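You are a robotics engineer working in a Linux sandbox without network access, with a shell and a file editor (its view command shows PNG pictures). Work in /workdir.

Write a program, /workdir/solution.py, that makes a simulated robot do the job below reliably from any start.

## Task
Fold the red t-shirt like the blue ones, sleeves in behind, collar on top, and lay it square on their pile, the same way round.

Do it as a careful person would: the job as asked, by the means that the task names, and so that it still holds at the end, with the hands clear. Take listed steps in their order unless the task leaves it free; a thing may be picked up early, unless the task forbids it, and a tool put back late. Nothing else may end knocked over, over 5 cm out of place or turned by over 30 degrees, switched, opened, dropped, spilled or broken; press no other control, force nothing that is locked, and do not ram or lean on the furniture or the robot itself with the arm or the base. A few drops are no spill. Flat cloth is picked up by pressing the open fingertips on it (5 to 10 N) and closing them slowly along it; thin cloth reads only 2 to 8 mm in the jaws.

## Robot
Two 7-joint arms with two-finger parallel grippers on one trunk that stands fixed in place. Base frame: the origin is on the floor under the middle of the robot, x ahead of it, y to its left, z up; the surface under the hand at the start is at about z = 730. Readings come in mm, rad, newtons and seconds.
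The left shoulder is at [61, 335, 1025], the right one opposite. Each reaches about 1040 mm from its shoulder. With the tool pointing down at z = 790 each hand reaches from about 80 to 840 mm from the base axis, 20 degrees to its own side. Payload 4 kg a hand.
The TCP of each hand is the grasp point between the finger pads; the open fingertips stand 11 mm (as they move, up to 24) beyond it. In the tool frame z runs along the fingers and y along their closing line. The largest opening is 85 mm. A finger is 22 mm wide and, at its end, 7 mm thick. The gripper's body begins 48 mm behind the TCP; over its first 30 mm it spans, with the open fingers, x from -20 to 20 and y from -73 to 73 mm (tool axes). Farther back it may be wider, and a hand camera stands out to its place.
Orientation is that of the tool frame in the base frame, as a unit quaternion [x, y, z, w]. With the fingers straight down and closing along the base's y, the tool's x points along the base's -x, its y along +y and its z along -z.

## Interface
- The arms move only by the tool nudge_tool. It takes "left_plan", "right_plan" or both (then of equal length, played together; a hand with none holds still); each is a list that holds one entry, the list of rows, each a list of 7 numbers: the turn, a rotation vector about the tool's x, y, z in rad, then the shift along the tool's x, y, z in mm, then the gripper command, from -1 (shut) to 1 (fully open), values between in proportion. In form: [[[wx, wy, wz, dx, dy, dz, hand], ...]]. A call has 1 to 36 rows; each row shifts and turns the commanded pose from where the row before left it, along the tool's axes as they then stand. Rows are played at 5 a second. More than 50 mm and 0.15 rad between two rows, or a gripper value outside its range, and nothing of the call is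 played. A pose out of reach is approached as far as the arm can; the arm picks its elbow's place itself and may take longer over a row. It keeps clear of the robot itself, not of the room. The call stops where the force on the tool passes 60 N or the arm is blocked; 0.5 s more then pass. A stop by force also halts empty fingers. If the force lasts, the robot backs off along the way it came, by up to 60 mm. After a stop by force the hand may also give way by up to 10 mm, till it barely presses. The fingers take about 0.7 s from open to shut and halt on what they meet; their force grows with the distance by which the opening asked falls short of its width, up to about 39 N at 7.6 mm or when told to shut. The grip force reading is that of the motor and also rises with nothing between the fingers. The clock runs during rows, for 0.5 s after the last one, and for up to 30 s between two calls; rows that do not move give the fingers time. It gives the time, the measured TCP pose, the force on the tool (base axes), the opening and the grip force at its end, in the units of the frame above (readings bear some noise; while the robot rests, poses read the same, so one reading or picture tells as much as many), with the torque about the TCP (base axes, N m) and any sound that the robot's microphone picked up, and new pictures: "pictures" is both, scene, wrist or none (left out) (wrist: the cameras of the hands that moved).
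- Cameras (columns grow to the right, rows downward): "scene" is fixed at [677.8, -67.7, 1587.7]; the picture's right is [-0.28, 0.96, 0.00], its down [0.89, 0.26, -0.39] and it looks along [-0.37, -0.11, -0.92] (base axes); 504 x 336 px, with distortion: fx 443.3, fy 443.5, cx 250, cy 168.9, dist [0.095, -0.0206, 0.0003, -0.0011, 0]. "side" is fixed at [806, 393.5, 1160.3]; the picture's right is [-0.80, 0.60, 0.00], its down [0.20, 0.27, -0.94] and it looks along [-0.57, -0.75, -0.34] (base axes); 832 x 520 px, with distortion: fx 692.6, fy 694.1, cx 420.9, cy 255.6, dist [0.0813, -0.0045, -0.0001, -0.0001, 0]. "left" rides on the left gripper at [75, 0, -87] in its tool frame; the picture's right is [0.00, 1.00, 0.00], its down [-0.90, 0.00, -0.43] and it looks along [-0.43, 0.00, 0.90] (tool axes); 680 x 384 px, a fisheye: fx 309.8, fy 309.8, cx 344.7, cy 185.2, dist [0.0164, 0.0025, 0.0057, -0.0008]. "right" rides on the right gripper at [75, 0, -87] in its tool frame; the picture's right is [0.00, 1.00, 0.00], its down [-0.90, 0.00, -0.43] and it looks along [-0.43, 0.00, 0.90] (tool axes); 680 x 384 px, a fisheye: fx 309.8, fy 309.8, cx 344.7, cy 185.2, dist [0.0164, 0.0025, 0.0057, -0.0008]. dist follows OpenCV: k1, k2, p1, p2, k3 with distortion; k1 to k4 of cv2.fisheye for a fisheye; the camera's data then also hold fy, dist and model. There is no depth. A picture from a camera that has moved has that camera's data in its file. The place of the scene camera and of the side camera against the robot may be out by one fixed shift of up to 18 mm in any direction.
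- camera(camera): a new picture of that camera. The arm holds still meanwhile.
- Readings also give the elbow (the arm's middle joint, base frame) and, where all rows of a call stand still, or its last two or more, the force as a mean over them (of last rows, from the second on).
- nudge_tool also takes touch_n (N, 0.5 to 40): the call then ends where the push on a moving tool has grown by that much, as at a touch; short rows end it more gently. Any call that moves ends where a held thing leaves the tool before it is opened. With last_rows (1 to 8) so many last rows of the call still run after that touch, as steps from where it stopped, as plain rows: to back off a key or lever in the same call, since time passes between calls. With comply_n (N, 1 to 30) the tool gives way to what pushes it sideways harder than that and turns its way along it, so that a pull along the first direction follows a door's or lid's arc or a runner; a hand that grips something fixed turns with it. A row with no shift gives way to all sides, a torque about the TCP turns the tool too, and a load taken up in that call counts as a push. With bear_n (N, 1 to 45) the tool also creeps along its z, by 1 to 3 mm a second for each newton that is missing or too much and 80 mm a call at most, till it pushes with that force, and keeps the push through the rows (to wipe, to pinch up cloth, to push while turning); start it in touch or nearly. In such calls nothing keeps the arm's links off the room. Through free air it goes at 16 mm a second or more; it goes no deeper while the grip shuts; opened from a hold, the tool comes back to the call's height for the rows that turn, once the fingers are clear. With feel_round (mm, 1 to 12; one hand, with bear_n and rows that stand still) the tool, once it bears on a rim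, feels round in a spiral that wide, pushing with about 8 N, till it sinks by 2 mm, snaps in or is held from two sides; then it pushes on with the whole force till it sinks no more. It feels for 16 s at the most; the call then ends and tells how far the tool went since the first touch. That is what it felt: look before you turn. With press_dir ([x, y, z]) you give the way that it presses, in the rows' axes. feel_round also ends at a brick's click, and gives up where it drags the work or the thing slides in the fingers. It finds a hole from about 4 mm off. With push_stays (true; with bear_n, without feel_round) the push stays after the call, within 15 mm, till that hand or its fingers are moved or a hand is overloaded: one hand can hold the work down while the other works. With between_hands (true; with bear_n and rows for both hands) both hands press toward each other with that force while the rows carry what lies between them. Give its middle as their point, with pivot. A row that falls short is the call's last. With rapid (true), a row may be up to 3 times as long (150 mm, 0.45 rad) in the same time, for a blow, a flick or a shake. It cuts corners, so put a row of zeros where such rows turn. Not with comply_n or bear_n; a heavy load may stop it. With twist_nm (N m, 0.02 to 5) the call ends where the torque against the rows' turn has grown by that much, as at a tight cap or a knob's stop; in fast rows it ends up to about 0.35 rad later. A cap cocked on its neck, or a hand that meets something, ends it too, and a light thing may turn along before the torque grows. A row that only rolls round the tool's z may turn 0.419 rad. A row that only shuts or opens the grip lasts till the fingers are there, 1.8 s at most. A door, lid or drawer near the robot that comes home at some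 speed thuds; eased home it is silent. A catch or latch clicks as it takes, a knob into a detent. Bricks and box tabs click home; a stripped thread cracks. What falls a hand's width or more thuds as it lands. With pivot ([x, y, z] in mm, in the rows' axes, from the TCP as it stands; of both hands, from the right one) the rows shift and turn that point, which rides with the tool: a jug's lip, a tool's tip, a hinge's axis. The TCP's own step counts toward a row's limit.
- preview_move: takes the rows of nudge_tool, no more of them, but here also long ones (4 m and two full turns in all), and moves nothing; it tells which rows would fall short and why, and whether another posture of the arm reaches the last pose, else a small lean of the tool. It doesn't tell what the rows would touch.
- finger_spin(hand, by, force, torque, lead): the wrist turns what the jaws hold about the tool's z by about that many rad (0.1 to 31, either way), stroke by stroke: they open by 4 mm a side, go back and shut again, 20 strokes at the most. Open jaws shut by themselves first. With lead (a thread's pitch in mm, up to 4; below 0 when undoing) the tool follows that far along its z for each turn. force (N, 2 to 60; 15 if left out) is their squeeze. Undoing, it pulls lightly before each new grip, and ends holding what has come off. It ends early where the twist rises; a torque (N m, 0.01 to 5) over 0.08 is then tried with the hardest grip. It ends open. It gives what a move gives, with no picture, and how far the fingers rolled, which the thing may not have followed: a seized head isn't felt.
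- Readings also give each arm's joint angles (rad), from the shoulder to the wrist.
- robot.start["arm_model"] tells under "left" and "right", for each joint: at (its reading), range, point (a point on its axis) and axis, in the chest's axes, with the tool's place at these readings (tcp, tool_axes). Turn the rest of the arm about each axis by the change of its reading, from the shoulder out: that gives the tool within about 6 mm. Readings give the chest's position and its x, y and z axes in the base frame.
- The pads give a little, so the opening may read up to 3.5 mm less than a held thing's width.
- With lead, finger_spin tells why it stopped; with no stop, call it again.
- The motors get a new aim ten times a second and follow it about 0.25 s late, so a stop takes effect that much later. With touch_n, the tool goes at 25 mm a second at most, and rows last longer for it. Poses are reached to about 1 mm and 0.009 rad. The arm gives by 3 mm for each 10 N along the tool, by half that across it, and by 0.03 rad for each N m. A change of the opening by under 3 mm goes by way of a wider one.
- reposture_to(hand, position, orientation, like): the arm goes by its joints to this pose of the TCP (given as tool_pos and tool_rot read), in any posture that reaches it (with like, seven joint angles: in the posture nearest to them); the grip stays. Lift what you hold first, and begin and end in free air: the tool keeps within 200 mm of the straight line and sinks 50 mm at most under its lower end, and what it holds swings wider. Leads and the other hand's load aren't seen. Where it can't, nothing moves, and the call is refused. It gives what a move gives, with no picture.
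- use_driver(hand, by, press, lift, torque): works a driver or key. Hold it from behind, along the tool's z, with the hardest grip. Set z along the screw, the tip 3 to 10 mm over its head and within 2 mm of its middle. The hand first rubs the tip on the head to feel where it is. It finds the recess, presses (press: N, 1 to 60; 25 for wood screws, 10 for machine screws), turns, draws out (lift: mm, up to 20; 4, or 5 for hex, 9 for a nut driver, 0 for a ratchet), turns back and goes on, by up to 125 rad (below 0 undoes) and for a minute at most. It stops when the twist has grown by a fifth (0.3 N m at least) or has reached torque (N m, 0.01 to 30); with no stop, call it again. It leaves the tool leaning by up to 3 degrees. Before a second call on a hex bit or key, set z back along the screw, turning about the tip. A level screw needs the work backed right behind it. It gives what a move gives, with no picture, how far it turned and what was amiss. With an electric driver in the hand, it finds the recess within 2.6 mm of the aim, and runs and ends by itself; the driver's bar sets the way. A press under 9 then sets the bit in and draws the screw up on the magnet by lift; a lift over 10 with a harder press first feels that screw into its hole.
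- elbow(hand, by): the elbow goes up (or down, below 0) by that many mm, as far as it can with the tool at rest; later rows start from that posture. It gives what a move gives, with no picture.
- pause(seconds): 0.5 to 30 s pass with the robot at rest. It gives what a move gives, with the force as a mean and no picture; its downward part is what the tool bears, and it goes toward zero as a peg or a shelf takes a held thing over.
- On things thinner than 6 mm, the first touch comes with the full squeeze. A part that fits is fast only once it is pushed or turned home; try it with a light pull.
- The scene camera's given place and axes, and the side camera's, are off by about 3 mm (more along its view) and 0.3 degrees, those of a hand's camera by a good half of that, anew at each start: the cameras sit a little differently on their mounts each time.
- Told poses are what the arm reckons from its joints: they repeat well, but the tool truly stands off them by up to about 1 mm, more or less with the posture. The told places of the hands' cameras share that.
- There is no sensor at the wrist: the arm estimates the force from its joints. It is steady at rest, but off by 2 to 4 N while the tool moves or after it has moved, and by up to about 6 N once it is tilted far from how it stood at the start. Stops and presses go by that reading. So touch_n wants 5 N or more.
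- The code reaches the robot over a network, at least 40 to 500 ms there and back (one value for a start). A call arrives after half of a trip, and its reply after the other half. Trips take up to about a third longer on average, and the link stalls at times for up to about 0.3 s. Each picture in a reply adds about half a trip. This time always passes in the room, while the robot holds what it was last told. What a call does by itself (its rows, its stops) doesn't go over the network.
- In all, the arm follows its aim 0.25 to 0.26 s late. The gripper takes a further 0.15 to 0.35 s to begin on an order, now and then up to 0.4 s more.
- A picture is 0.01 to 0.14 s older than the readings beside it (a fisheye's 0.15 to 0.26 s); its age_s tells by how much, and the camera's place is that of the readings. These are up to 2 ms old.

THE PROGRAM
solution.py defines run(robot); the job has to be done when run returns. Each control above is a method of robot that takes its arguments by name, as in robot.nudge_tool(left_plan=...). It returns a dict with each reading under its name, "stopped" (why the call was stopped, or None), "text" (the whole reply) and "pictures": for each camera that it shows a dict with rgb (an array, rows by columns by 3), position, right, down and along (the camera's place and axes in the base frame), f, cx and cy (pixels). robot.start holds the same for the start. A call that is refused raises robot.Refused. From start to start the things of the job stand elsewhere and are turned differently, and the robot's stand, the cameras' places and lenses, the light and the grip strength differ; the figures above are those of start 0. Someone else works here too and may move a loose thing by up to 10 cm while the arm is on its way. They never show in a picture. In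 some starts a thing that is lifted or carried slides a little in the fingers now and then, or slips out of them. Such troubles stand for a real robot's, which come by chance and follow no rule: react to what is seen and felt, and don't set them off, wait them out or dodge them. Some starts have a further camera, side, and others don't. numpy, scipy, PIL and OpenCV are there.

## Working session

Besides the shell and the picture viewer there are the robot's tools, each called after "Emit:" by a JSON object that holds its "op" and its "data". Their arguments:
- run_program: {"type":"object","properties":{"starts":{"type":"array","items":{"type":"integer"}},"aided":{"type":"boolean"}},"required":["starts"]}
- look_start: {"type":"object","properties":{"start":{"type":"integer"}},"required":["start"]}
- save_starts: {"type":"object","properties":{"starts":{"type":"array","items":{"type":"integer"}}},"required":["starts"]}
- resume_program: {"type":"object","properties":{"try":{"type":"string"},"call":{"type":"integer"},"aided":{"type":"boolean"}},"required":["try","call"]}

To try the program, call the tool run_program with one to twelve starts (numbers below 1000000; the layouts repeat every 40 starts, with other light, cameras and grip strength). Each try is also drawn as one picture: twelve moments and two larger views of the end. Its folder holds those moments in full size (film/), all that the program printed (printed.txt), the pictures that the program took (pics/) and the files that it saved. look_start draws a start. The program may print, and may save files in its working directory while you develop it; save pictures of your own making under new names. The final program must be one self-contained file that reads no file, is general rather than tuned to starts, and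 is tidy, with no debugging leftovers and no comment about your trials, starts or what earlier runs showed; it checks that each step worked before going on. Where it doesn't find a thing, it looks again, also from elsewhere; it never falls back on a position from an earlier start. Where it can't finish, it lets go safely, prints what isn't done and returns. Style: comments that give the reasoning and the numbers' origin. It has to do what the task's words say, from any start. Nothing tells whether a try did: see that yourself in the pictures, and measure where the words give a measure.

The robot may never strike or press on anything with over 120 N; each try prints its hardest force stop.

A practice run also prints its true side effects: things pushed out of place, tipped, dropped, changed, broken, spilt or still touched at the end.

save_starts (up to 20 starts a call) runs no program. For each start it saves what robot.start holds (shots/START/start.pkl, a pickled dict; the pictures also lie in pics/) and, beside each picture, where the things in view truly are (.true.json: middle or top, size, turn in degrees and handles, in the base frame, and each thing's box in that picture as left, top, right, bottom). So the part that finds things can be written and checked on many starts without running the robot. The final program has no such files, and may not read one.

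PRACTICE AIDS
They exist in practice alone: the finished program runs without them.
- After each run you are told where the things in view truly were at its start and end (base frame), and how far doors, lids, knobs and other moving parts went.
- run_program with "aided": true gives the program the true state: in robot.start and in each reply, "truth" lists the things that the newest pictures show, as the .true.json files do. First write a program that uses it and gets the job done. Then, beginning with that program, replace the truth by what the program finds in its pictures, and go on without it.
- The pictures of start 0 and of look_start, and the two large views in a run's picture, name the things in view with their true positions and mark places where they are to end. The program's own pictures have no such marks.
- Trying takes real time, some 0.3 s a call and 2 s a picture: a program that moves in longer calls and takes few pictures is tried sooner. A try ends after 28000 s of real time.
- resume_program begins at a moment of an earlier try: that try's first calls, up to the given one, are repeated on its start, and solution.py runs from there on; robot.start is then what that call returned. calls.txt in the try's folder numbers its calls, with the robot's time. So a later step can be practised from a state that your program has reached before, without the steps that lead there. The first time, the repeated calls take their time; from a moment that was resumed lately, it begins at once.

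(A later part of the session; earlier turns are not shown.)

```bash
cd /workdir && cat src/a_head.py src/b_arms.py
```

```text
"""Fold the red t-shirt like the blue ones and lay it on their pile.

Cloth never quite does as told, so the program is a loop: look at the bench, see how far the
shirt has come, and take the one step that fits.

    crumpled          -> open it out: hang it by its corners till one side lies flat
    one side flat     -> back up: turn it over;  print up: fold it lengthwise, sleeves behind
    a neat strip      -> fold it across and lay it on the pile
    a neat packet     -> draw it square onto the pile, or finish

Places and directions on the bench are complex numbers, x + iy of the base frame. Heights count
from the bench top. Lengths are in mm and angles in degrees.
"""
from collections import namedtuple

import cv2
import numpy as np
from scipy.optimize import minimize
from scipy.spatial import cKDTree
from scipy.spatial.transform import Rotation
import time  #DEV
_log = open("log.txt", "w"); _t0 = time.time()  #DEV
def note(*a): print(*[np.round(v, 1) if isinstance(v, (float, complex, np.ndarray, np.floating)) else v for v in a], file=_log, flush=True)  #DEV


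class Setback(Exception):
    """A step did not work. The hands let go, and the loop looks again."""


def toward(degrees):
    return np.exp(1j * np.radians(degrees))


def angle(z):
    return np.degrees(np.angle(z))


def unit(z):
    return z / (np.abs(z) + 1e-9)


def xy(z):
    return np.stack([np.real(z), np.imag(z)], -1)


def nearest_turn(degrees, to):
    return to + (degrees - to + 180) % 360 - 180


# ---------------------------------------------------------------------------------------------
# The arms
# ---------------------------------------------------------------------------------------------
HANDS = ("left", "right")
BENCH_Z = 730.0
SHOULDER = {"left": 61 + 335j, "right": 61 - 335j}
SHOULDER_HEIGHT = 1025 - BENCH_Z
UPPER_ARM, FOREARM, WRIST_TO_TIP = 421.0, 314.0, 332.0      # from the robot's arm model
TIP = 22.0                                                  # nearly shut fingertips beyond the TCP
CAMERA = np.array([75.0, 0.0, -87.0 - TIP])                 # from the fingertips, in tool axes
OPEN = 85.0
PINCH, DEEP_PINCH = 35.0, 56.0      # openings that raise a ridge of the shirt's two plies, or of a folded one's eight

# A pose is an array of five: the fingertips' place and height, the way the camera stands out
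# from the hand (the fingers close across that), the way and angle by which the fingers lean out
# of the vertical, and the opening.
AT, HEIGHT, ROLL, LEAN, GAP = range(5)


def pose(at, height, roll, lean=0j, gap=0.0):
    return np.array([at, height, roll, lean, gap], complex)


def outward(hand, at):
    return unit(at - SHOULDER[hand])


def plain(hand, at, height, gap=0.0):
    """The arm's easiest pose at a place: the camera on the side away from the shoulder."""
    return pose(at, height, angle(outward(hand, at)), gap=gap)


def tool_frame(p):
    """The TCP's position and the tool's axes at a pose."""
    tilt = Rotation.from_rotvec([p[LEAN].imag, -p[LEAN].real, 0], degrees=True)
    axes = (tilt * Rotation.from_euler("z", p[ROLL].real, degrees=True)).as_matrix() @ np.diag([1.0, -1, -1])
    return np.array([p[AT].real, p[AT].imag, BENCH_Z + p[HEIGHT].real]) - TIP * axes[:, 2], axes


def arm_shape(hand, at, height, lean):
    """Elbow and wrist (from the shoulder) and the fingers' direction, with the elbow straight up."""
    tilt = np.radians(np.abs(lean))
    fingers = np.concatenate([xy(np.sin(tilt) * unit(lean)), -np.cos(tilt)[..., None]], -1)
    wrist = np.append(xy(at - SHOULDER[hand]), height - SHOULDER_HEIGHT) - WRIST_TO_TIP * fingers
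    far = np.linalg.norm(wrist, axis=-1, keepdims=True)
    along = wrist / far
    up = [0, 0, 1] - along * along[..., 2:]
    part = (far ** 2 + UPPER_ARM ** 2 - FOREARM ** 2) / (2 * far)
    rise = np.sqrt(np.maximum(UPPER_ARM ** 2 - part ** 2, 0))
    return part * along + rise * up / np.linalg.norm(up, axis=-1, keepdims=True), wrist, fingers


def in_reach(hand, at, height, lean):
    """Keeps 20 mm short of the stretched arm, and some degrees short of the elbow's and wrist's stops."""
    elbow, wrist, fingers = arm_shape(hand, at, height, np.asarray(lean))
    far = np.linalg.norm(wrist, axis=-1)
    bend = np.sum((wrist - elbow) * fingers, axis=-1) / FOREARM
    return (far > 270) & (far < UPPER_ARM + FOREARM - 20) & (bend > np.cos(np.radians(105)))


def lean_needed(hand, at, height, sideways=0.0):
    """The least outward lean with which the hand gets to a place; infinite if none will do."""
    leans = np.arange(-30.0, 125.0, 2.0)
    fine = in_reach(hand, at, height, (leans + 1j * sideways) * outward(hand, at))
    return leans[fine][0] if fine.any() else np.inf


def eye(hand, at, distance):
    """A pose whose camera looks at a place from as steeply above as the arm can manage."""
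    out = outward(hand, at)
    for lean in range(19, 86, 3):
        # The camera looks 25 degrees back. The place is put 6 above the picture's middle: the fingers hide its foot.
        sight = tool_frame(pose(0, 0, 0, (lean - 19) * out))[1][:, 2]
        tips = -distance * sight - tool_frame(pose(0, 0, angle(out), lean * out))[1] @ CAMERA
        p = pose(at + complex(*tips[:2]), tips[2], angle(out), lean * out, OPEN)
        if in_reach(hand, p[AT], tips[2], p[LEAN]):
            break
    return p


class Arms:
    """Moves the hands through poses, and raises Setback if they don't get there."""

    def __init__(self, robot):
        self.robot, self.reading = robot, robot.start
        self.gap = {h: OPEN if self.opening(h) > 20 else 0.0 for h in HANDS}
        self.pinched = dict.fromkeys(HANDS, PINCH)
        self.floor = lambda p: 0.0      # the least height that is safe at a pose

    def opening(self, hand):
        return self.reading[hand + "_opening"]

    def holds(self, hand):
        """Cloth reads 2 to 8 mm in the jaws, and empty jaws read 0."""
        return self.gap[hand] == 0 and self.opening(hand) > 0.8

    def frame(self, hand):
        return (np.array(self.reading[hand + "_tool_pos"], float),
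                Rotation.from_quat(self.reading[hand + "_tool_rot"]).as_matrix())

    def pose(self, hand, up=0.0, gap=None):
        """The hand's present pose, or that pose raised or with another opening."""
        tcp, axes = self.frame(hand)
        tips = tcp + TIP * axes[:, 2]
        at = complex(*tips[:2])
        lean = np.degrees(np.arccos(np.clip(-axes[2, 2], -1, 1))) * unit(complex(*axes[:2, 2]))
        side = tool_frame(pose(0, 0, 0, lean))[1].T @ axes[:, 0]
        roll = nearest_turn(-angle(complex(*side[:2])), angle(outward(hand, at)))
        return pose(at, tips[2] - BENCH_Z + up, roll, lean, self.gap[hand] if gap is None else gap)

    def call(self, control, **arguments):
        try:
            self.reading = getattr(self.robot, control)(**arguments)
        except self.robot.Refused as why:
            raise Setback(f"{control} was refused: {why}")
        self.info(control)  #DEV
        if self.reading["stopped"]:
            raise Setback(f"a move was stopped: {self.reading['stopped']}")
    def info(self, tag):  #DEV
        r = self.reading; self.n = getattr(self, "n", 0) + 1  #DEV
        note(f"  #{self.n} {tag[:5]} t={r['time']} real={time.time()-_t0:.0f}", *[f"{h[0].upper()}({p[AT].real:.0f},{p[AT].imag:.0f},{p[HEIGHT].real:.0f}) r{p[ROLL].real:.0f} l{abs(p[LEAN]):.0f} o{r[h+'_opening']} F{np.linalg.norm(r[h+'_ft_force']):.0f} sw{self.swing(h):.0f}" for h in HANDS for p in [self.pose(h)]], f"ey{r['right_elbow'][1]:.0f}")  #DEV
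        for l in r["text"].split("\n"):  #DEV
            if not l.split(":")[0].strip().endswith(("time", "_pos", "_rot", "_force", "_torque", "_opening", " angles", "_elbow", "tool's z of", "chest position", "mean force", "chest axes", "taken")): note("     >", l[:240])  #DEV
        for t in r.get("truth") or []:  #DEV
            if "red t" in t["name"] and r.get("pictures"): note("     truth", np.array(t["own_corners"] + [t["neck"]], int).tolist(), t["lies_open"], t["top_z"])  #DEV

    def move(self, *legs, step=45.0, settle=0, **options):
        """Go through legs, each a pose by hand, in rows of `step` mm, then stand for `settle` rows."""
        hands = [h for h in HANDS if any(h in leg for leg in legs)]
        path = [np.array([self.pose(h) for h in hands])]
        for leg in legs:
            goal = np.array([leg.get(h, p) for h, p in zip(hands, path[-1])])
            change = np.abs(goal - path[-1])
            rows = max(1, np.hypot(change[:, AT], change[:, HEIGHT]).max() / leg.get("step", step),
                       change[:, ROLL].max() / 7)
            path += list(np.linspace(path[-1], goal, int(np.ceil(rows)) + 1)[1:])
        path = np.array(path)
        for i, hand in enumerate(hands):
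            self.lean_to_reach(hand, path[:, i])
            path[1:, i, HEIGHT] = [max(p[HEIGHT].real, self.floor(p)) for p in path[1:, i]]
        # A row may shift 50 mm and turn 8.6 degrees; longer ones are split.
        fine = []
        for a, b in zip(path, path[1:]):
            change = np.abs(b - a)
            rows = max(1, np.hypot(change[:, AT], change[:, HEIGHT]).max() / 46,
                       np.hypot(change[:, ROLL] + change[:, LEAN] * np.abs(a[:, LEAN]) / 200, change[:, LEAN]).max() / 8.2)
            fine += list(np.linspace(a, b, int(np.ceil(rows)) + 1)[1:])
        self.play(hands, fine + fine[-1:] * settle, **options)

    @staticmethod
    def lean_to_reach(hand, track):
        """Lean a track's poses outward where the arm needs it, beginning early: 4 degrees a row."""
        out = outward(hand, track[:, AT])
        lean = track[:, LEAN] / out
        need = np.array([lean_needed(hand, p[AT], p[HEIGHT].real, own.imag) for p, own in zip(track, lean)])
        need[0] = min(need[0], lean[0].real)
        if np.isinf(need).any():
            raise Setback(f"the {hand} hand cannot reach that far")
        row = np.arange(len(need))
        need = np.max(need - 4 * np.abs(row[:, None] - row), axis=1)
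        track[1:, LEAN] += (np.maximum(need - lean.real, 0) * out)[1:]

    def play(self, hands, path, pictures=None, **options):
        """Play one pose by hand and row, 36 rows a call."""
        for first in range(0, len(path), 36):
            part, plans = np.array(path[first:first + 36]), {}
            for i, hand in enumerate(hands):
                (tcp, axes), rows = self.frame(hand), []
                for p in part[:, i]:
                    to, to_axes = tool_frame(p)
                    turn = Rotation.from_matrix(axes.T @ to_axes).as_rotvec()
                    turn *= min(1, 0.149 / (np.linalg.norm(turn) + 1e-9))
                    grip = np.clip(2 * p[GAP].real / OPEN - 1, -1, 1)
                    rows.append([float(v) for v in (*turn, *axes.T @ (to - tcp), grip)])
                    tcp, axes = to, axes @ Rotation.from_rotvec(turn).as_matrix()
                plans[hand + "_plan"] = [rows]
                self.gap[hand] = part[-1, i, GAP].real
            if pictures and first + 36 >= len(path):
                plans["pictures"] = pictures
            self.call("nudge_tool", **plans, **options)
            # A row that falls short ends the call without a stop, so compare the poses.
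            for hand, p in zip(hands, part[-1]):
                if "bear_n" not in options and np.linalg.norm(self.frame(hand)[0] - tool_frame(p)[0]) > 25:
                    raise Setback(f"the {hand} hand did not get to its place")

    def swing(self, hand):
        """By how many mm the elbow stands off its place straight up."""
        p = self.pose(hand)
        upright = arm_shape(hand, p[AT], p[HEIGHT].real, np.asarray(p[LEAN]))[0]
        shoulder = np.append(xy(SHOULDER[hand]), BENCH_Z + SHOULDER_HEIGHT)
        return np.linalg.norm(self.reading[hand + "_elbow"] - shoulder - upright)

    def stand_upright(self, hand, p):
        """Go to a pose by the joints, elbow straight up: so it is clear of the wall and the other arm."""
        elbow, wrist, fingers = arm_shape(hand, p[AT], p[HEIGHT].real, np.asarray(p[LEAN]))
        upper, fore = elbow / UPPER_ARM, (wrist - elbow) / FOREARM
        base = np.arctan2(wrist[1], wrist[0]) * (-1 if hand == "left" else 1)
        bends = np.arccos(np.clip([upper[2], upper @ fore, fore @ fingers], -1, 1))
        tcp, axes = tool_frame(p)
        self.call("reposture_to", hand=hand, position=tcp.tolist(),
                  orientation=Rotation.from_matrix(axes).as_quat().tolist(),
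                  like=[float(v) for v in (base, bends[0], 0, bends[1], 0, bends[2], 0)])

    def look(self, poses):
        """Pictures from the hands' cameras at these poses, taken at rest."""
        self.move(poses, settle=2, pictures="wrist")
        return [self.reading["pictures"][h] for h in poses]

    def pinch(self, spots, others=None, width=PINCH):
        """Pinch up the cloth at a pose by hand: press the open fingertips on it and shut them slowly."""
        hands = [h for h in HANDS if h in spots]
        self.pinched.update(dict.fromkeys(hands, width))

        def over(height):
            return {h: p + pose(0, height, 0, gap=width) for h, p in spots.items()}
        self.move({**(others or {}), **over(150)}, over(15), settle=1)
        # Under bear_n the hands sink by themselves, 3 mm a row or more, till they press.
        sinking = round(max(self.pose(h)[HEIGHT].real for h in hands) / 3)
        path = []
        for row, gap in enumerate([width] * sinking + list(np.linspace(width, 0, round(width / 6) + 1)[1:]) + [0, 0]):
            # Rows that only shut the grip would hurry it; a wiggle of under a millimetre keeps them slow.
            wiggle = 0.7 * (-1) ** row * (row >= sinking)
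            path.append([p + pose(wiggle * toward(p[ROLL].real), 0, 0) for p in (self.pose(h, gap=gap) for h in hands)])
        self.play(hands, path, bear_n=8)
        self.check_hold(*hands)

    def tighten(self):
        """Draw the hands apart, 5 mm at a time, till the cloth between them pulls; give their distance then."""
        poses = [self.pose(h) for h in HANDS]
        line, pulls = poses[0][AT] - poses[1][AT], []
        def spread_to(spread):  #DEV
            self.move({h: p + pose(end * spread * unit(line), 0, 0) for h, p, end in zip(HANDS, poses, (0.5, -0.5))}, settle=3)  #DEV
        for spread in range(5, 70, 5):
            spread_to(spread)
            self.check_hold(*HANDS)
            force = np.subtract(self.reading["right_ft_force"], self.reading["left_ft_force"])
            pulls.append((complex(*force[:2]) / unit(line)).real / 2)
            note("   TIGHT", abs(line) + spread, round(pulls[-1], 2) * 10, [(k, np.round(complex(*v[:2]) / unit(line), 1), v[2]) for k, v in self.reading.items() if "force" in k and "grip" not in k and np.ndim(v)])  #DEV
            if pulls[-1] - min(pulls) > 4:
                break
        return abs(line) + spread

    def check_hold(self, *hands):
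        for hand in hands:
            if not self.holds(hand):
                raise Setback(f"the {hand} hand holds no cloth")

    def release(self, *hands):
        """Open no wider than the pinch, lest the fingers push the cloth, and rise clear of it."""
        self.move(*({h: self.pose(h, up, self.pinched[h] - 3) for h in hands} for up in (0, 130)))
```

```bash
cd /workdir && cat src/c_see.py
```

```text
# ---------------------------------------------------------------------------------------------
# Seeing
# ---------------------------------------------------------------------------------------------
CELL = 2.0          # mm a pixel of the view from above: about what a hand camera resolves from 550 mm
CLOTH = 3.0         # the height of a shirt lying flat

# The right half of the open gripper in its own camera's picture: columns from the middle, rows.
OWN_FINGER = np.array([(103, 226), (130, 226), (172, 280), (195, 297), (243, 293), (258, 315), (292, 384),
                       (0, 384), (0, 364), (64, 364), (100, 380), (124, 342), (96, 272)])


def disc(radius):
    size = 2 * int(radius / CELL) + 1
    return cv2.getStructuringElement(cv2.MORPH_ELLIPSE, (size, size))


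def seen_from(picture, places, heights):
    """A fisheye picture's colours at these places, as parts of the bench's white, and their weights."""
    colour = np.log(cv2.GaussianBlur(picture["rgb"].astype(np.float32), (0, 0), 0.6) + 4)
    white = (colour[..., 1] > np.percentile(colour[..., 1], 80)) & (np.abs(colour[..., 0] - colour[..., 1]) < 0.25)
    colour = np.exp(colour - np.median(colour[white], axis=0)).astype(np.float32)

    ray = np.dstack([places.real, places.imag, BENCH_Z + heights]) - picture["position"]
    across = ray @ picture["right"] + 1j * (ray @ picture["down"])
    off_axis = np.arctan2(np.abs(across), ray @ picture["along"])
    pixel = unit(across) * off_axis * np.polyval([*picture["dist"][::-1], 1], off_axis ** 2)
    pixel[off_axis > 1.1] = -9
    column = (picture["cx"] + picture["f"] * pixel.real).astype(np.float32)
    row = (picture["cy"] + picture["fy"] * pixel.imag).astype(np.float32)

    free = np.ones(colour.shape[:2], np.uint8)
    for side in (1, -1):
        cv2.fillPoly(free, [np.int32(OWN_FINGER * [side, 1] + [picture["cx"], 0])], 0)
    free = cv2.distanceTransform(np.pad(free, 1), cv2.DIST_L2, 3)[1:-1, 1:-1]
    # Steep and near views count most: there a fold's height shifts it least.
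    far = np.linalg.norm(ray, axis=-1)
    weight = np.clip(cv2.remap(free, column, row, cv2.INTER_LINEAR) / 12 - 0.15, 0, 1) ** 2
    return cv2.remap(colour, column, row, cv2.INTER_LINEAR), weight * (ray[..., 2] / far) ** 16 * (400 / far) ** 4


def largest_patch(mask):
    """A mask's largest piece, with its holes (the print) filled."""
    mask = cv2.morphologyEx(mask.astype(np.uint8), cv2.MORPH_OPEN, disc(2))
    mask = cv2.morphologyEx(mask, cv2.MORPH_CLOSE, disc(4))
    outlines = cv2.findContours(mask, cv2.RETR_EXTERNAL, cv2.CHAIN_APPROX_NONE)[0]
    patch = np.zeros_like(mask)
    if outlines:
        cv2.drawContours(patch, [max(outlines, key=cv2.contourArea)], 0, 1, cv2.FILLED)
    return patch > 0


class Box(namedtuple("Box", "middle way length width")):
    """A rectangle on the bench; `way` points along its length, to the collar where it has one."""

    @classmethod
    def around(cls, points):
        middle, (a, b), turn = cv2.minAreaRect(xy(points).astype(np.float32))
        return cls(complex(*middle), toward(turn if a > b else turn + 90), max(a, b), min(a, b))

    def local(self, at):
        return (at - self.middle) / self.way

    def outside(self, at):
        """How far places lie outside the rectangle; below 0 within it."""
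        own = self.local(at)
        return np.maximum(np.abs(own.real) - self.length / 2, np.abs(own.imag) - self.width / 2)

    def corners(self):
        return self.middle + self.way * np.array([a * self.length + b * self.width
                                                  for a in (0.5, -0.5) for b in (0.5j, -0.5j)])


class View:
    """The bench between two corners as from straight above, pieced together from pictures."""

    def __init__(self, pictures, low, high, surface=lambda at: np.zeros(at.shape)):
        self.places = np.arange(high.real, low.real, -CELL)[:, None] + 1j * np.arange(high.imag, low.imag, -CELL)
        heights = surface(self.places) + CLOTH
        colours, weights = map(np.array, zip(*(seen_from(p, self.places, heights) for p in pictures)))
        self.seen = weights.sum(0) > 0
        colour = (colours * weights[..., None]).sum(0) / (weights.sum(0)[..., None] + 1e-30)
        colour[~self.seen] = 1
        self.colour = colour  #DEV
        self.bright = colour[..., 1].astype(np.float32)
        # Log ratios to green don't change in a shadow. The red cloth reads about 0.55 and 0.15,
        # the blue -0.25 and 0.3; the bounds lie halfway to the bench's white.
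        reddish, bluish = np.log(colour[..., 0] / colour[..., 1]), np.log(colour[..., 2] / colour[..., 1])
        self.tint = np.hypot(reddish, bluish)
        # A raised fold shows at another place in each picture, so only what is red in all good ones counts.
        agreed = np.all((colours[..., 0] > np.exp(0.27) * colours[..., 1]) | (weights <= 0.02 * weights.max(0)), axis=0)
        self.red = largest_patch(agreed & (reddish > 0.27) & (bluish > -0.03))
        self.any_blue = (reddish < -0.05) & (bluish - reddish > 0.27)
        self.blue = largest_patch(self.any_blue)

    def dark_lines(self):
        """How much darker than their surroundings narrow things are, from 0 to 1."""
        return 1 - self.bright / cv2.morphologyEx(self.bright, cv2.MORPH_CLOSE, np.ones((21, 21)))

    def rim(self):
        """The red cloth's outline, where it is not merely the end of the pictures, and its outward normals."""
        outlines = cv2.findContours(self.red.astype(np.uint8), cv2.RETR_EXTERNAL, cv2.CHAIN_APPROX_NONE)[0]
        if not outlines:
            raise Setback("the red shirt was not seen")
        cells = tuple(max(outlines, key=len)[:, 0, ::-1].T)
        points = sum(np.roll(self.places[cells], k) for k in range(-2, 3)) / 5
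        sense = np.sign(np.sum((points.conjugate() * np.roll(points, -1)).imag))
        normals = -1j * sense * unit(np.roll(points, -5) - np.roll(points, 5))
        true = cv2.erode(self.seen.astype(np.uint8), disc(6))[cells] > 0
        return points[true], normals[true]

    def rim_along(self, at, way):
        """Where the red cloth ends, going from a place on it along `way`."""
        own = (self.rim()[0] - at) / way
        ahead = own.real[(np.abs(own.imag) < 5) & (own.real > 0)]
        if not ahead.size:
            raise Setback("an edge of the shirt was not seen")
        return at + way * ahead.min()

    def print_on(self, cloth, near=None):
        """The middle of the shirts' round white print on this cloth, and what part of its ring shows."""
        inner = cv2.erode(cloth.astype(np.uint8), disc(6)) > 0
        if not inner.any():
            return 0j, 0.0
        pale = inner & (self.bright > 1.25 * np.median(self.bright[inner])) & (self.tint < 0.6 * np.median(self.tint[inner]))
        ring = np.abs(np.hypot(*np.mgrid[-32:33, -32:33]) * CELL - PRINT_RADIUS) < 4
        shows = cv2.filter2D(cv2.dilate(pale.astype(np.float32), disc(2)), -1, ring / ring.sum(), borderType=cv2.BORDER_CONSTANT)
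        if near is not None:
            shows *= np.abs(self.places - near) < 35
        best = shows > 0.9 * shows.max()
        return (self.places[best].mean(), shows.max()) if best.any() else (0j, 0.0)
    def keep(self, name, marks=(), dots=()):  #DEV
        im = np.clip(self.colour[..., ::-1] * 220, 0, 255).astype(np.uint8); hi = self.places[0, 0]  #DEV
        px = lambda z: (int((hi.imag - z.imag) / CELL), int((hi.real - z.real) / CELL))  #DEV
        for z in dots: cv2.circle(im, px(z), 1, (0, 255, 255), -1)  #DEV
        for z in marks: cv2.circle(im, px(z), 5, (0, 255, 0), 2)  #DEV
        View.count = getattr(View, "count", 0) + 1  #DEV
        cv2.imwrite(f"top_{View.count:02d}{name}_{int(hi.real)}_{int(hi.imag)}.png", im)  #DEV


class Bench:
    """The room there is to work in: the bench's edge, two walls, the pile, and others' things."""

    def __init__(self, arms):
        self.arms = arms
        for hand in HANDS:
            arms.stand_upright(hand, eye(hand, 400 + 1j * SHOULDER[hand].imag, 590))
        # Rows of pictures across all that the arms can reach; more rows if the first don't show both piles.
        pictures = []
        for row, x in enumerate((350, 740, 550, 220)):
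            pictures += arms.look({h: eye(h, x + 1j * SHOULDER[h].imag, 590) for h in HANDS})
            view = View(pictures, 100 - 1150j, 1120 + 800j)
            if row > 0 and min(view.red.sum(), view.blue.sum()) * CELL ** 2 > 150 ** 2:
                break
        else:
            raise Setback("the red shirt and the pile of blue ones were not both found")
        self.pile = Box.around(view.places[view.blue])
        self.pile_top = 30.0        # a first guess: two folded shirts
        self.find_edges(view)
        # Until a closer look, all is taken as free between the pile and a shirt's length from it.
        self.left = self.pile.corners().imag.max() + LENGTH
        nearer = self.look_over()
        self.measure_pile(pictures + nearer, nearer[1::2])
        self.find_things(self.view(nearer))
        arms.floor = self.floor
        view.keep("wide", [self.near + 1j * self.right, self.back + 1j * self.left, *self.pile.corners()])  #DEV

    def find_edges(self, view):
        """The bench stands square to the robot. Floor shows before it, and a dark seam at each wall."""
        x, y = view.places[:, 0].real, view.places[0].imag
        pile = self.pile.corners()
        beside_pile = np.abs(y - pile.imag.max() - 330) < 220
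        bench = (view.seen & (view.tint < 0.15) & (view.bright > 0.5)) | view.red
        self.near = x[(bench[:, beside_pile].mean(axis=1) < 0.5) & (x < self.pile.middle.real)].max(initial=x.min())
        dark = view.dark_lines()
        self.back = x[np.argmax(np.median(dark[:, beside_pile], axis=1) * (x > pile.real.max()))]
        on_bench = (x > self.near) & (x < self.back)
        self.right = y[np.argmax(np.percentile(dark[on_bench], 30, axis=0) * (y < self.pile.middle.imag))]

    def surface(self, at):
        """The height of what lies under the red shirt at these places."""
        return np.where(self.pile.outside(at) < 0, self.pile_top, 0.0)

    def floor(self, p):
        """Keeps the fingers off the pile. At its height they span 90 by 22 mm, and more if they lean."""
        across = 1j * toward(p[ROLL].real)
        fingers = p[AT] + np.array([26 * across, -26 * across, -0.6 * p[LEAN]])
        return self.pile_top + 15 if self.pile.outside(fingers).min() < 20 else 0.0

    def view(self, pictures):
        return View(pictures, complex(self.near - 60, self.right), complex(self.back, self.left + 160), self.surface)

    def pile_view(self, pictures, height):
        """The pile and what lies round it, all taken to be at one height."""
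        return View(pictures, self.pile.middle - 340 - 340j, self.pile.middle + 340 + 340j, lambda at: np.full(at.shape, height))

    def look_over(self):
        """Left and right pictures in turn. The right ones are from over the pile, where its sides don't show."""
        near, far = ({"left": eye("left", complex(self.near + x, self.pile.middle.imag + 500), 520),
                      "right": eye("right", self.pile.middle + ahead, 520)} for x, ahead in ((170, -130), (500, 180)))
        # So near its shoulder, the right arm would swing its elbow into the wall unless it went by its joints.
        self.arms.move({"left": near["left"]})
        for hand in HANDS:
            if hand == "right" or self.arms.swing(hand) > 50:
                self.arms.stand_upright(hand, near[hand])
        return self.arms.look(near) + self.arms.look(far)

    def survey(self):
        """Views of the whole place of work and of the pile's top; notes where the pile now is."""
        pictures = self.look_over()
        self.follow_pile(self.pile_view(pictures[1::2], self.pile_top))
        return self.view(pictures), self.pile_view(pictures[1::2], self.pile_top + 15)

    def measure_pile(self, pictures, from_above):
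        """The lines of sight to the pile's print meet at the height of its top."""
        sights = []
        for picture in pictures:
            view = self.pile_view([picture], self.pile_top)
            at, shows = view.print_on(view.seen & (self.pile.outside(view.places) < -25))
            if shows > 0.6:
                x, y, z = picture["position"]
                sights.append((at, (complex(x, y) - at) / (z - BENCH_Z - self.pile_top)))
        if not sights:
            raise Setback("the print on the pile was not seen")
        at, slope = np.array(sights).T
        slope -= slope.mean()
        self.pile_top -= np.sum(at * slope.conj()).real / (np.sum(np.abs(slope) ** 2) + 0.01)
        view = self.pile_view(from_above, self.pile_top)
        box = Box.around(view.places[view.blue])
        # The print lies below the middle of a folded shirt, away from the collar.
        self.pile = box._replace(way=-box.way * np.sign(box.local(at.mean()).real))
        note("pile measured", self.pile.middle, angle(self.pile.way), box.length, box.width, "top", self.pile_top, "sights", len(sights))  #DEV

    def follow_pile(self, view):
        """The pile may be half covered: shift it by the least that leaves no blue outside it and no bench inside."""
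        cloth = cv2.dilate((view.red | view.blue | view.any_blue).astype(np.uint8), disc(6)) > 0
        blue = view.places[cv2.erode(view.any_blue.astype(np.uint8), disc(4)) > 0][::3]
        bare = view.places[view.seen & ~cloth][::3]

        def shifted(change):
            return self.pile._replace(middle=self.pile.middle + complex(*change[:2]), way=self.pile.way * toward(change[2] / 3))

        def misfit(change):
            box = shifted(change)
            # Beside the collar, bench shows 12 mm deep within the box.
            return (np.clip(box.outside(blue), 0, 120).sum() + np.clip(-12 - box.outside(bare), 0, 120).sum()
                    + 5 * np.linalg.norm(change))
        self.pile = shifted(minimize(misfit, np.zeros(3), method="Nelder-Mead",
                                     options={"initial_simplex": 10 * np.eye(4, 3, -1), "xatol": 0.5, "fatol": 5}).x)
        note("pile", self.pile.middle, angle(self.pile.way))  #DEV

    def find_things(self, view):
        """Whatever is tinted or dark on the bench, and is no shirt, must not be brushed."""
        at = view.places
        shirts = cv2.dilate(view.red.astype(np.uint8), disc(50)) > 0
        things = ((view.tint > 0.17) | (view.dark_lines() > 0.25)) & ~shirts & (at.imag > self.pile.corners().imag.max() + 60)
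        things &= (at.real > self.near + 20) & (at.real < self.back - 40)
        things = cv2.morphologyEx(things.astype(np.uint8), cv2.MORPH_OPEN, disc(2)) > 0
        self.things = at[things]
        self.left = self.things.imag.min(initial=self.pile.corners().imag.max() + 700)
        note("bench near", self.near, "back", self.back, "right", self.right, "left", self.left)  #DEV
```

```bash
cd /workdir && cat src/d_shirt.py
```

```text
# ---------------------------------------------------------------------------------------------
# The shirt
# ---------------------------------------------------------------------------------------------
# Half of its outline, measured on the shirt lying flat, in its own frame: the real part runs up
# to the top of the shoulders, the imaginary part out from the middle line. Each name is that of
# the edge which begins at the point.
OUTLINE = [("hem", -655 + 0j), ("side", -655 + 240j), ("armpit", -258 + 240j), ("cuff", -270 + 289j),
           ("sleeve", -145 + 363j), ("shoulder", -52 + 207j), ("neck", 78j), (None, -20 + 0j)]
LENGTH, HEM_CORNER, SHOULDER_END = 655.0, -655 + 240j, -52 + 207j
PRINT, PRINT_RADIUS = -235.0, 56.0      # the round print, which only the front has


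def outline_samples():
    """Points 8 mm apart round the whole outline, their outward normals, and their edges' names."""
    points, normals, names = [], [], []
    for (name, a), (_, b) in zip(OUTLINE, OUTLINE[1:]):
        count = round(abs(b - a) / 8)
        points += [a + (b - a) * (k + 0.5) / count for k in range(count)]
        normals += [1j * unit(b - a)] * count
        names += [name] * count
    return np.append(points, np.conj(points)), np.append(normals, np.conj(normals)), np.array(names * 2)


POINTS, NORMALS, EDGES = outline_samples()
# Any straight fold looks like the side or the hem, but hardly anything like the notch of the armpit.
WORTH = np.select([np.isin(EDGES, ("side", "hem")), EDGES == "armpit"], [0.5, 3], 1)


def own_points(side):
    """The outline's points, mirrored so that those of the left (1) or right (-1) side have a positive imaginary part."""
    return POINTS if side > 0 else POINTS.conj()


class Match(namedtuple("Match", "origin way gaps")):
    """The flat shirt's outline laid over a view, with the gap from each of its points to the cloth's rim."""

    @property
    def score(self):
        """One side lying flat from the neck to the hem scores about 115."""
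        return WORTH @ np.clip((26 - self.gaps) / 18, 0, 1)

    def at(self, own, side=1):
        """The place of a point of the shirt, on its side to the left (1) or right (-1) of `way`."""
        return self.origin + self.way * (own if side > 0 else np.conj(own))

    def shows(self, side, *edges):
        """The part of these edges that lies about flat."""
        return np.mean(self.gaps[np.isin(EDGES, edges) & (own_points(side).imag > 0)] < 26)

    def shoulder_hold(self, side):
        """The own point, as near the shoulder's end as the edge lies flat, to take this side up by; or None."""
        own = own_points(side)
        edge = np.flatnonzero(np.isin(EDGES, ("sleeve", "shoulder")) & (own.imag > 0))
        flat = edge[np.convolve(self.gaps[edge] < 14, np.ones(7), "same") > 5.5]
        if not flat.size:
            return None
        best = flat[np.argmin(np.abs(own[flat] - SHOULDER_END))] % (len(POINTS) // 2)
        return POINTS[best] - 20 * NORMALS[best]


class Rim:
    """The cloth's rim in a view. Any part of it may be a fold instead of an edge of the shirt."""

    def __init__(self, view):
        self.view = view
        self.points, self.normals = view.rim()
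        self.tree = cKDTree(np.c_[xy(self.points), 25 * xy(self.normals)])

    def fit(self, origin, way, part=True, within=(40, 40, 30, 30, 24, 24, 24)):
        """Draw the outline, or a part of it, onto the rim by least squares, heeding ever nearer points only."""
        for bound in within:
            points, facing = origin + way * POINTS, way * NORMALS
            gaps, nearest = self.tree.query(np.c_[xy(points), 25 * xy(facing)])
            found = (gaps < bound) & part
            if found.sum() < 8:
                break
            points, facing = points[found], facing[found]
            centre = points.mean()
            effect = np.c_[xy(facing), ((points - centre).conj() * facing).imag / 200]
            error = ((self.points[nearest[found]] - points) * facing.conj()).real
            dx, dy, arc = np.linalg.solve(effect.T @ effect + 0.3 * np.eye(3), effect.T @ error)
            turn = np.exp(1j * arc / 200)
            origin, way = centre + (origin - centre) * turn + complex(dx, dy), way * turn
        return Match(origin, way, gaps)

    def match(self):
        """The whole outline's best fit."""
        # Each pair of a rim point and an outline point votes for a turn and a place of the shirt's middle.
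        way = self.normals[::4, None] / NORMALS
        middle = self.points[::4, None] - way * (POINTS + LENGTH / 2)
        votes = np.stack([angle(way) / 6, middle.real / 24, middle.imag / 24], -1).reshape(-1, 3).round()
        guesses, counts = np.unique(votes, axis=0, return_counts=True)
        matches = [self.fit(24 * complex(x, y) + toward(6 * turn) * LENGTH / 2, toward(6 * turn))
                   for turn, x, y in guesses[np.argsort(-counts)[:120]]]
        # Crumpled cloth draws in, so little of it lies outside the true outline; and a print shows where that has it.
        cloth = self.view.places[self.view.red][::37]
        mark, shows = self.view.print_on(self.view.red)

        def merit(match):
            own = (cloth - match.origin) / match.way
            nearest = np.abs(own[:, None] - POINTS).argmin(axis=1)
            outside = np.mean(((own - POINTS[nearest]) / NORMALS[nearest]).real > 25)
            return match.score - 80 * outside + 25 * (shows > 0.4 and abs(match.at(PRINT) - mark) < 50)
        return max(matches, key=merit)

    def hem_corner(self, match, side):
        """A fit to one hem corner alone, as the cloth may lie a little askew; None if that doesn't lie flat."""
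        far = np.abs(own_points(side) - HEM_CORNER)
        corner = self.fit(match.origin, match.way, far < 220, (70, 50, 30, 22, 16, 16))
        flat = min(np.mean(corner.gaps[(far < 130) & (EDGES == edge)] < 14) for edge in ("hem", "side"))
        note("   corner flat", flat * 100, "off", abs(corner.at(HEM_CORNER, side) - match.at(HEM_CORNER, side)), "turn", angle(corner.way / match.way))  #DEV
        return corner if flat > 0.75 and abs(corner.at(HEM_CORNER, side) - match.at(HEM_CORNER, side)) < 58 else None


class Tip(namedtuple("Tip", "at inward")):
    """A tip of the cloth's rim, and the way into the cloth from there."""

    @classmethod
    def of(cls, view, at):
        return cls(at, unit(view.places[view.red & (np.abs(view.places - at) < 30)].mean() - at))

    def within(self, depth):
        return self.at + depth * self.inward


def tips_of(view):
    """The rim's tips: the sharpest first, and of two alike the one nearer the right hand."""
    rim, _ = view.rim()
    # A square corner covers a quarter of a circle round its tip, a straight edge a half.
    cover = cKDTree(xy(view.places[view.red])).query_ball_point(xy(rim), 40, return_length=True) * CELL ** 2 / (np.pi * 40 ** 2)
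    tips = []
    for point in rim[np.argsort(cover + 0.0007 * rim.real + 0.0003 * rim.imag)]:
        if all(abs(point - other) > 70 for other in tips):
            tips.append(point)
    return [Tip.of(view, tip) for tip in tips[:12]]
```

```bash
cd /workdir && head -c 29000 src/e_steps.py
```

```text
# ---------------------------------------------------------------------------------------------
# The steps
# ---------------------------------------------------------------------------------------------
# Cloth that hangs from the hands is laid flat by lowering them along a 45 degree line: it then
# neither slides nor buckles, and the face that looks the way they go comes to lie downward.
LAYING = 30.0       # mm a row while laying


def spot(hand, at, bench, way=None):
    """A pinch at a point, closing across `way` if the hand can stand upright there.

    Else it leans outward about its closing line, so that both fingertips press. By the back wall
    it must: a lean of 28 degrees draws the camera back over the fingertips.
    """
    out = outward(hand, at)
    lean = max(lean_needed(hand, at, 0), 28 if at.real > bench.back - 150 else 0)
    if lean > 50:
        raise Setback(f"the {hand} hand cannot get down to the cloth")
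    turn = (angle(way / out) + 90) % 180 - 90 if way and lean == 0 else 0
    return pose(at, 0, angle(out) + turn, lean * out)


def ridge(hand, at, way, lean=0):
    """A pinch that raises a ridge along `way`, the camera standing out that way too.

    The hand leans along the ridge by as near to `lean` as reach allows. A lean across it
    lifts one fingertip off the cloth, so that counts five times as much, and stays small.
    """
    along, across = np.meshgrid(np.arange(-24, 43, 3), np.arange(-14, 15))
    leans = (along + 1j * across) * way
    cost = np.where(in_reach(hand, at, 0, leans), np.abs(along - lean) + 5 * np.abs(across), np.inf)
    if np.isinf(cost.min()):
        raise Setback(f"the {hand} hand cannot get down to the cloth")
    return pose(at, 0, nearest_turn(angle(way), angle(outward(hand, at))), leans.flat[np.argmin(cost)])


def on_one_level(bench, choices, way):
    """The first of these places for a ridge along `way` where the pile's edge doesn't lift one fingertip."""
    levels = bench.pile.outside(choices[:, None] + 21j * way * np.array([1, -1]))
    return choices[np.argmax(np.minimum(np.maximum(levels.min(axis=1), -levels.max(axis=1)), 22))]


def shortfall(hand, at, height, way):
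    """By how far a place must be shifted along `way` for the hand to get there with room to spare."""
    return next((shift for shift in range(0, 600, 10)
                 if np.isfinite(lean_needed(hand, at + shift * way + 25 * outward(hand, at), height))), 600)


def tucked(hand, at, height):
    """A plain pose with a lean that draws the camera back over the fingertips, away from a wall."""
    return plain(hand, at, height) + pose(0, 0, 0, 28 * outward(hand, at))


def abreast(x, y, span, height):
    """Poses of both hands side by side, the left one at (x, y)."""
    return {"left": plain("left", complex(x, y), height), "right": plain("right", complex(x, y - span), height)}


def span_of(arms):
    left, right = (arms.pose(h) for h in HANDS)
    return np.hypot(*np.abs(left - right)[[AT, HEIGHT]])


def trailing_tip(arms, bench, view):
    """The end of the cloth that trails to the left; it is looked at again if the picture may cut it off."""
    for _ in range(3):
        if not view.red.any():
            break
        cloth = view.places[view.red]
        tip = cloth[np.argmax(cloth.imag)]
        if view.seen[np.abs(view.places - tip) < 25].all():
            view.keep("tail", [tip])  #DEV
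            return Tip.of(view, tip)
        view = bench.view(arms.look({"left": eye("left", tip, 470)}))
    raise Setback("the shirt's trailing end was not seen")


def open_out(arms, bench, corner):
    """Take a crumpled shirt by a corner, and work along to a hold on one side's shoulder and hem."""
    # Hung from a hem corner the shirt is 790 mm long, and its lowest point is the opposite sleeve.
    # Drawn over the bench, that point trails last, where the other hand can pinch it.
    hang = complex(bench.near + 320, bench.left - 150)
    hang -= 1j * shortfall("right", hang, 825, -1j)
    aside = complex(hang.real - 60, max(hang.imag, corner[AT].imag) + 340)
    arms.pinch({"right": corner}, others={"left": plain("left", aside, 370, OPEN)})
    arms.move({"right": arms.pose("right", up=150)}, {"right": plain("right", hang, 815)}, settle=3)
    pictures = arms.look({"right": plain("right", hang - 600j, 340), "left": eye("left", hang - 130j, 470)})
    arms.check_hold("right")
    tail = trailing_tip(arms, bench, bench.view(pictures[1:]))
    arms.pinch({"left": spot("left", tail.within(22), bench)})

    # Held by the two, the shirt hangs doubled, and its deeper half (550 mm with the sag) ends in the
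    # other sleeve. The hands keep their distance: that much the cloth between them is known to allow.
    span = span_of(arms)
    x, y = max(bench.near + 50, 330), bench.left - 70
    arms.move({"left": arms.pose("left", up=120)}, abreast(x, y, span, 610), settle=3)
    end = complex(x + 480, y - 60)
    arms.move(abreast(x + 20, y, span, 540), abreast(x + 410, y, span, 170), {"left": tucked("left", end, 25)}, step=LAYING)
    arms.check_hold(*HANDS)
    arms.release("left")
    view = bench.view(arms.look({"left": eye("left", complex(x + 250, y - span / 2), 530)}))
    match = Rim(view).match()
    held = arms.pose("right")[AT]
    side = min((1, -1), key=lambda side: abs(match.at(HEM_CORNER, side) - held))
    shoulder = match.shoulder_hold(side)
    note("diagonal: span", span, "score", match.score, "way", angle(match.way), "side", side, "corner off", abs(match.at(HEM_CORNER, side) - held), "shoulder", shoulder)  #DEV
    view.keep("diag", [match.at(shoulder, side)] if shoulder else [], match.at(POINTS)[match.gaps < 14])  #DEV
    # If the right hand has a hem corner, the body runs 40 degrees off the fold, and that side's sleeve lies flat.
    as_meant = abs(angle(match.way) - 130) < 22 and abs(match.at(HEM_CORNER, side) - held) < 210
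    if as_meant and shoulder and match.score > 70 and match.shows(side, "cuff") > 0.5:
        arms.pinch({"left": spot("left", match.at(shoulder, side), bench)})
        lay_side(arms, bench, abs(shoulder - HEM_CORNER) - 32)
    else:
        arms.move({"right": tucked("right", held + 110, 35)}, step=LAYING)
        arms.release("right")
        pass_on(arms, bench, end)


def pass_on(arms, bench, tip):
    """Draw the tip that the left hand had out toward the right one, which begins anew with it.

    Having hung lowest, it is a hem corner, or else a sleeve: then a hem corner hangs lowest next time.
    """
    note("pass_on")  #DEV
    place = complex(max(bench.near + 70, 330), bench.left - 280)
    aside = plain("right", complex(400, min(place.imag - 380, -335)), 350, OPEN)
    arms.pinch({"left": spot("left", tip, bench)}, others={"right": aside})
    arms.move({"left": arms.pose("left", up=200)}, {"left": plain("left", place + 150 * unit(tip - place), 170)},
              {"left": plain("left", place, 15), "step": LAYING})
    arms.check_hold("left")
    arms.release("left")


def turn_over(arms, bench, shoulder, corner, span):
    """Take up a side by its shoulder and hem corner, and lay the shirt out anew."""
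    arms.pinch({"left": spot("left", shoulder, bench), "right": corner})
    lay_side(arms, bench, span)


def lay_side(arms, bench, span):
    """Lay the shirt, held by one side, from the back toward the robot: its other side comes out flat."""
    # The collar hangs 95 mm beyond the left hand. It may pass the things on the left behind, where they stand farther off.
    y = bench.left - 65
    x = bench.back - 100
    x -= shortfall("left", complex(x, y), 650, -1)
    arms.move({h: arms.pose(h, up=130) for h in HANDS}, abreast(x, y, span - 10, 650), settle=3)
    span = arms.tighten()
    # The sleeve hangs 560 mm deep. Only the far half must be flat: over the last stretch the
    # left hand draws away from those things, and the rest sinks in folds.
    arms.move(abreast(x - 15, y, span, 565), abreast(x - 350, y, span, 240),
              abreast(x - 480, y - 90, span - 90, 30), step=LAYING)
    arms.check_hold(*HANDS)
    arms.release(*HANDS)


class Line:
    """A line of cloth held between the hands, which turn with it so as not to twist the cloth.

    Its `way` points from the right hand to the left one.
    """

    def __init__(self, arms, stretch=0):
        self.arms = arms
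        left, right = self.start = np.array([arms.pose(h) for h in HANDS])
        self.middle, self.way = (left[AT] + right[AT]) / 2, unit(left[AT] - right[AT])
        self.span = abs(left[AT] - right[AT]) + stretch

    def at(self, middle, height, way=None, lean=0j):
        way = way or self.way
        return {hand: pose(middle + end * self.span * way, height, p[ROLL] + angle(way / self.way), lean)
                for hand, end, p in zip(HANDS, (0.5, -0.5), self.start)}

    def carry(self, clear, middle, height, way, lean=0j):
        """Lift it straight to `clear`, and take it to hang still at a place, turning in small steps."""
        parts = np.linspace(0, 1, 5)[1:]
        self.arms.move(self.at(self.middle, clear),
                       *(self.at(self.middle + (middle - self.middle) * part, clear + (height - clear) * part,
                                 self.way * toward(angle(way / self.way) * part), lean * part) for part in parts), settle=3)


def place_for_strip(bench, side, width):
    """The middle and direction with which the strip best fits the free room, aslant.

    Aslant, the hands can take it side by side afterward. Each cost is a trespass in mm, weighted.
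    """
    way, x, y = np.meshgrid(toward(np.arange(30, 61, 5)), np.arange(200, 460, 10), np.arange(150, 550, 10))
    way, middle = way.ravel(), (bench.near + x + 1j * (bench.left - y)).ravel()
    outline = (np.linspace(-345, 345, 15)[:, None] + np.array([-0.5j, 0.5j]) * (width + 20)).ravel()
    cloth = middle[:, None] + way[:, None] * outline
    # The holds farthest from their shoulders: the left hand's now, and the right hand's in the cross fold.
    left_far = np.abs(middle + way * (295 + 0.5j * side * width) - SHOULDER["left"])
    right_far = np.abs(middle - way * (25 + 0.4j * width) - SHOULDER["right"])

    def over(excess):
        return np.maximum(excess, 0).reshape(len(middle), -1).max(axis=1)
    cost = (over(bench.near - 30 - cloth.real) + 3 * over(cloth.real - bench.back + 40)
            + 3 * over(cloth.imag - bench.left - 45) + 0.5 * np.maximum(10 - bench.pile.outside(cloth), 0).sum(axis=1)
            + 0.2 * over(left_far - 800) + 2 * over(left_far - 930) + 1.5 * over(right_far - 725) + 0.2 * angle(way))
    if bench.things.size:
        cost += 2 * over(50 - cKDTree(xy(bench.things)).query(xy(cloth))[0])
    best = np.argmin(cost)
    note("strip at", middle[best] - complex(bench.near, bench.left), angle(way[best]), "cost", cost[best])  #DEV
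    return middle[best], way[best]


def fold_lengthwise(arms, bench, view, match, corner, side):
    """Fold both sides, with their sleeves, in behind, in one move.

    Pinched up along one fold line, that side drops behind the front. The far side hangs lowest:
    it is laid down going backward, and the front is then laid forward over it.
    """
    width = bench.pile.width + 3
    # The cloth may lie a little drawn in, so the upper pinch is measured from the shoulder's edge as it lies.
    upper = view.rim_along(match.at(-120 + 0.5j * width, side), match.way) - 22 * match.way
    lower = on_one_level(bench, corner.at(np.arange(20, 75, 5) - LENGTH + 0.5j * width, side), match.way)
    # The cameras stand out toward the collar, where they end on top as the hands lean; unless the wrist can't roll so far.
    camera = match.way * (1 if abs(angle(match.way / outward("left", upper))) < 145 else -1)
    note("J pinch", upper, lower, "u", ((lower - match.origin) / match.way).real, "off pile", bench.pile.outside(lower))  #DEV
    arms.pinch({"left": ridge("left", upper, camera), "right": ridge("right", lower, match.way)})
    line = Line(arms, stretch=-10)
    middle, way = place_for_strip(bench, side, width)
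    forward = 1j * side * way
    end = middle + forward * width / 2 + way * (LENGTH / 2 + ((line.middle - match.origin) / match.way).real)
    # The sleeve's tip hangs 363 mm and half the width below the hands. They turn back where the
    # far fold line has reached the bench: 25 mm beyond it and 15 mm higher, as the cloth bends in a curve.
    turning = end - forward * (width + 25)
    line.carry(250, turning + forward * 235, width + 250, way)
    line.span = arms.tighten()
    arms.move(line.at(turning, width + 15, way), line.at(end - forward * 25, 25, way),
              {**line.at(end, 8, way), "step": 14}, step=28)
    arms.check_hold(*HANDS)
    arms.release(*HANDS)


def pinch_both_edges(arms, view, box, along, inside, way, width, lean=0, tilt=0):
    """Pinch a folded shirt `inside` both its sides, so far `along` from its middle, raising ridges along `way`."""
    own = box.local(view.places[view.red])
    across = own.imag[np.abs(own.real - along) < 15]
    arms.pinch({hand: ridge(hand, box.middle + box.way * complex(along, edge - side * inside), way, lean)
                + pose(0, 0, 0, -1j * side * tilt * box.way)
                for hand, edge, side in zip(HANDS, (across.max(), across.min()), (1, -1))}, width=width)
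    return Line(arms)


def fold_across(arms, bench, view, strip):
    """Pinch the strip up where its cross fold belongs, draw the hem end in, and roll it under.

    Lifted by much over 200 mm, the side folds would come undone.
    """
    line = pinch_both_edges(arms, view, strip, strip.length / 2 - bench.pile.length - 2, 54, -1j * strip.way, DEEP_PINCH - 4)
    path = [(10, 40), (200, 235), (215, 235), (-40, 215), (-205, 35), (-220, 15)]
    arms.move(*(line.at(line.middle + strip.way * along, height) for along, height in path), step=LAYING)
    arms.check_hold(*HANDS)
    arms.release(*HANDS)


def lay_on_pile(arms, bench, view, packet):
    """Carry the folded shirt by all its layers, where the hem end surely lies beneath, and lay it on the pile."""
    pile, top = bench.pile, bench.pile_top
    line = pinch_both_edges(arms, view, packet, packet.length / 2 - 158, 24, packet.way, 62, lean=-10, tilt=13)
    way = pile.way * line.way / packet.way
    end = pile.middle + pile.way * packet.local(line.middle)
    line.carry(top + 235, end - pile.way * 100, top + 235, way, 10 * pile.way)
    snap(arms, "hang")  #DEV
    # The hands lean ahead to hold the collar up, as far as the right wrist can come toward its shoulder.
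    lean = np.clip((abs(end + way * -100 - SHOULDER["right"]) - 250) / 6.5, 10, 32)
    # Going forward lays the lower end. The collar droops and would be swept under, so it lands going back.
    path = [(-85, 190, 0.5), (5, 95, 1), (35, 80, 1), (18, 50, 0.7), (0, 25, 0)]
    legs = [{**line.at(end + pile.way * along, top + height, way, part * lean * pile.way), "step": LAYING if height > 90 else 15}
            for along, height, part in path]
    arms.move(*legs[:3]); snap(arms, "down"); legs = legs[3:]  #DEV
    arms.move(*legs)
    snap(arms, "upright")  #DEV
    arms.check_hold(*HANDS)
    arms.release(*HANDS)
    snap(arms, "laid")  #DEV


def draw_square(arms, bench, packet):
    """Draw the folded shirt toward its place by the middle of the edge that leads."""
    pile = bench.pile
    error = (pile.middle - packet.middle) / packet.way
    if abs(error.imag) > abs(error.real):
        grip = 1j * np.sign(error.imag) * (packet.width / 2 - 26)
    else:
        grip = np.sign(error.real) * (packet.length / 2 - 26)
    at, to = packet.middle + packet.way * grip, pile.middle + pile.way * grip
    arms.pinch({"right": ridge("right", at, 1j * packet.way, lean=-6)})
    held = arms.pose("right")
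    arms.move({"right": held + pose(0, 8, 0)}, {"right": held + pose(to - at, 8, angle(pile.way / packet.way))}, step=15)
    arms.check_hold("right")
    arms.release("right")


def let_go(arms, bench):
    """After a setback: put down what the hands still hold, over the free room, and get clear."""
    holding = [h for h in HANDS if arms.holds(h)]
    empty = [h for h in HANDS if h not in holding]
    try:
        if empty:
            arms.move({h: arms.pose(h, up=max(0, 200 - arms.pose(h)[HEIGHT].real), gap=OPEN) for h in empty})
        if holding:
            # Two hands draw a fifth nearer each other, in case the cloth between them is overstretched.
            now = np.array([arms.pose(h) for h in holding])
            places = complex(bench.near + 330, bench.left - 340) + 0.8 * (now[:, AT] - now[:, AT].mean())
            aside = {h: plain(h, complex(380, SHOULDER[h].imag + (150 if h == "left" else -50)), 400, OPEN) for h in empty}
            arms.move({**aside, **{h: plain(h, at, max(now[:, HEIGHT].real.mean(), 150)) for h, at in zip(holding, places)}},
                      {h: plain(h, at, 90) for h, at in zip(holding, places)})
    except Setback as why:
        print(f"While putting the shirt down, {why}.")
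        note("let_go:", why)  #DEV
    try:
        if holding:
            arms.release(*holding)
    except Setback as why:
        print(f"While letting go, {why}.")
        note("let_go2:", why)  #DEV
def snap(arms, tag, c="side"):  #DEV
    if not DEV_SNAP: return  #DEV
    try: r = arms.robot.camera(camera=c)  #DEV
    except arms.robot.Refused: r = arms.robot.camera(camera="scene")  #DEV
    snap.n = getattr(snap, "n", 0) + 1; arms.n += 1  #DEV
    cv2.imwrite(f"snap_{snap.n:02d}_{tag}.png", list(r["pictures"].values())[0]["rgb"][..., ::-1])  #DEV
    for t in r.get("truth") or []:  #DEV
        if "red t" in t["name"]: note("   snap", tag, np.array(t["own_corners"] + [t["neck"]], int).tolist(), t["top_z"])  #DEV
DEV_SNAP = True  #DEV
```

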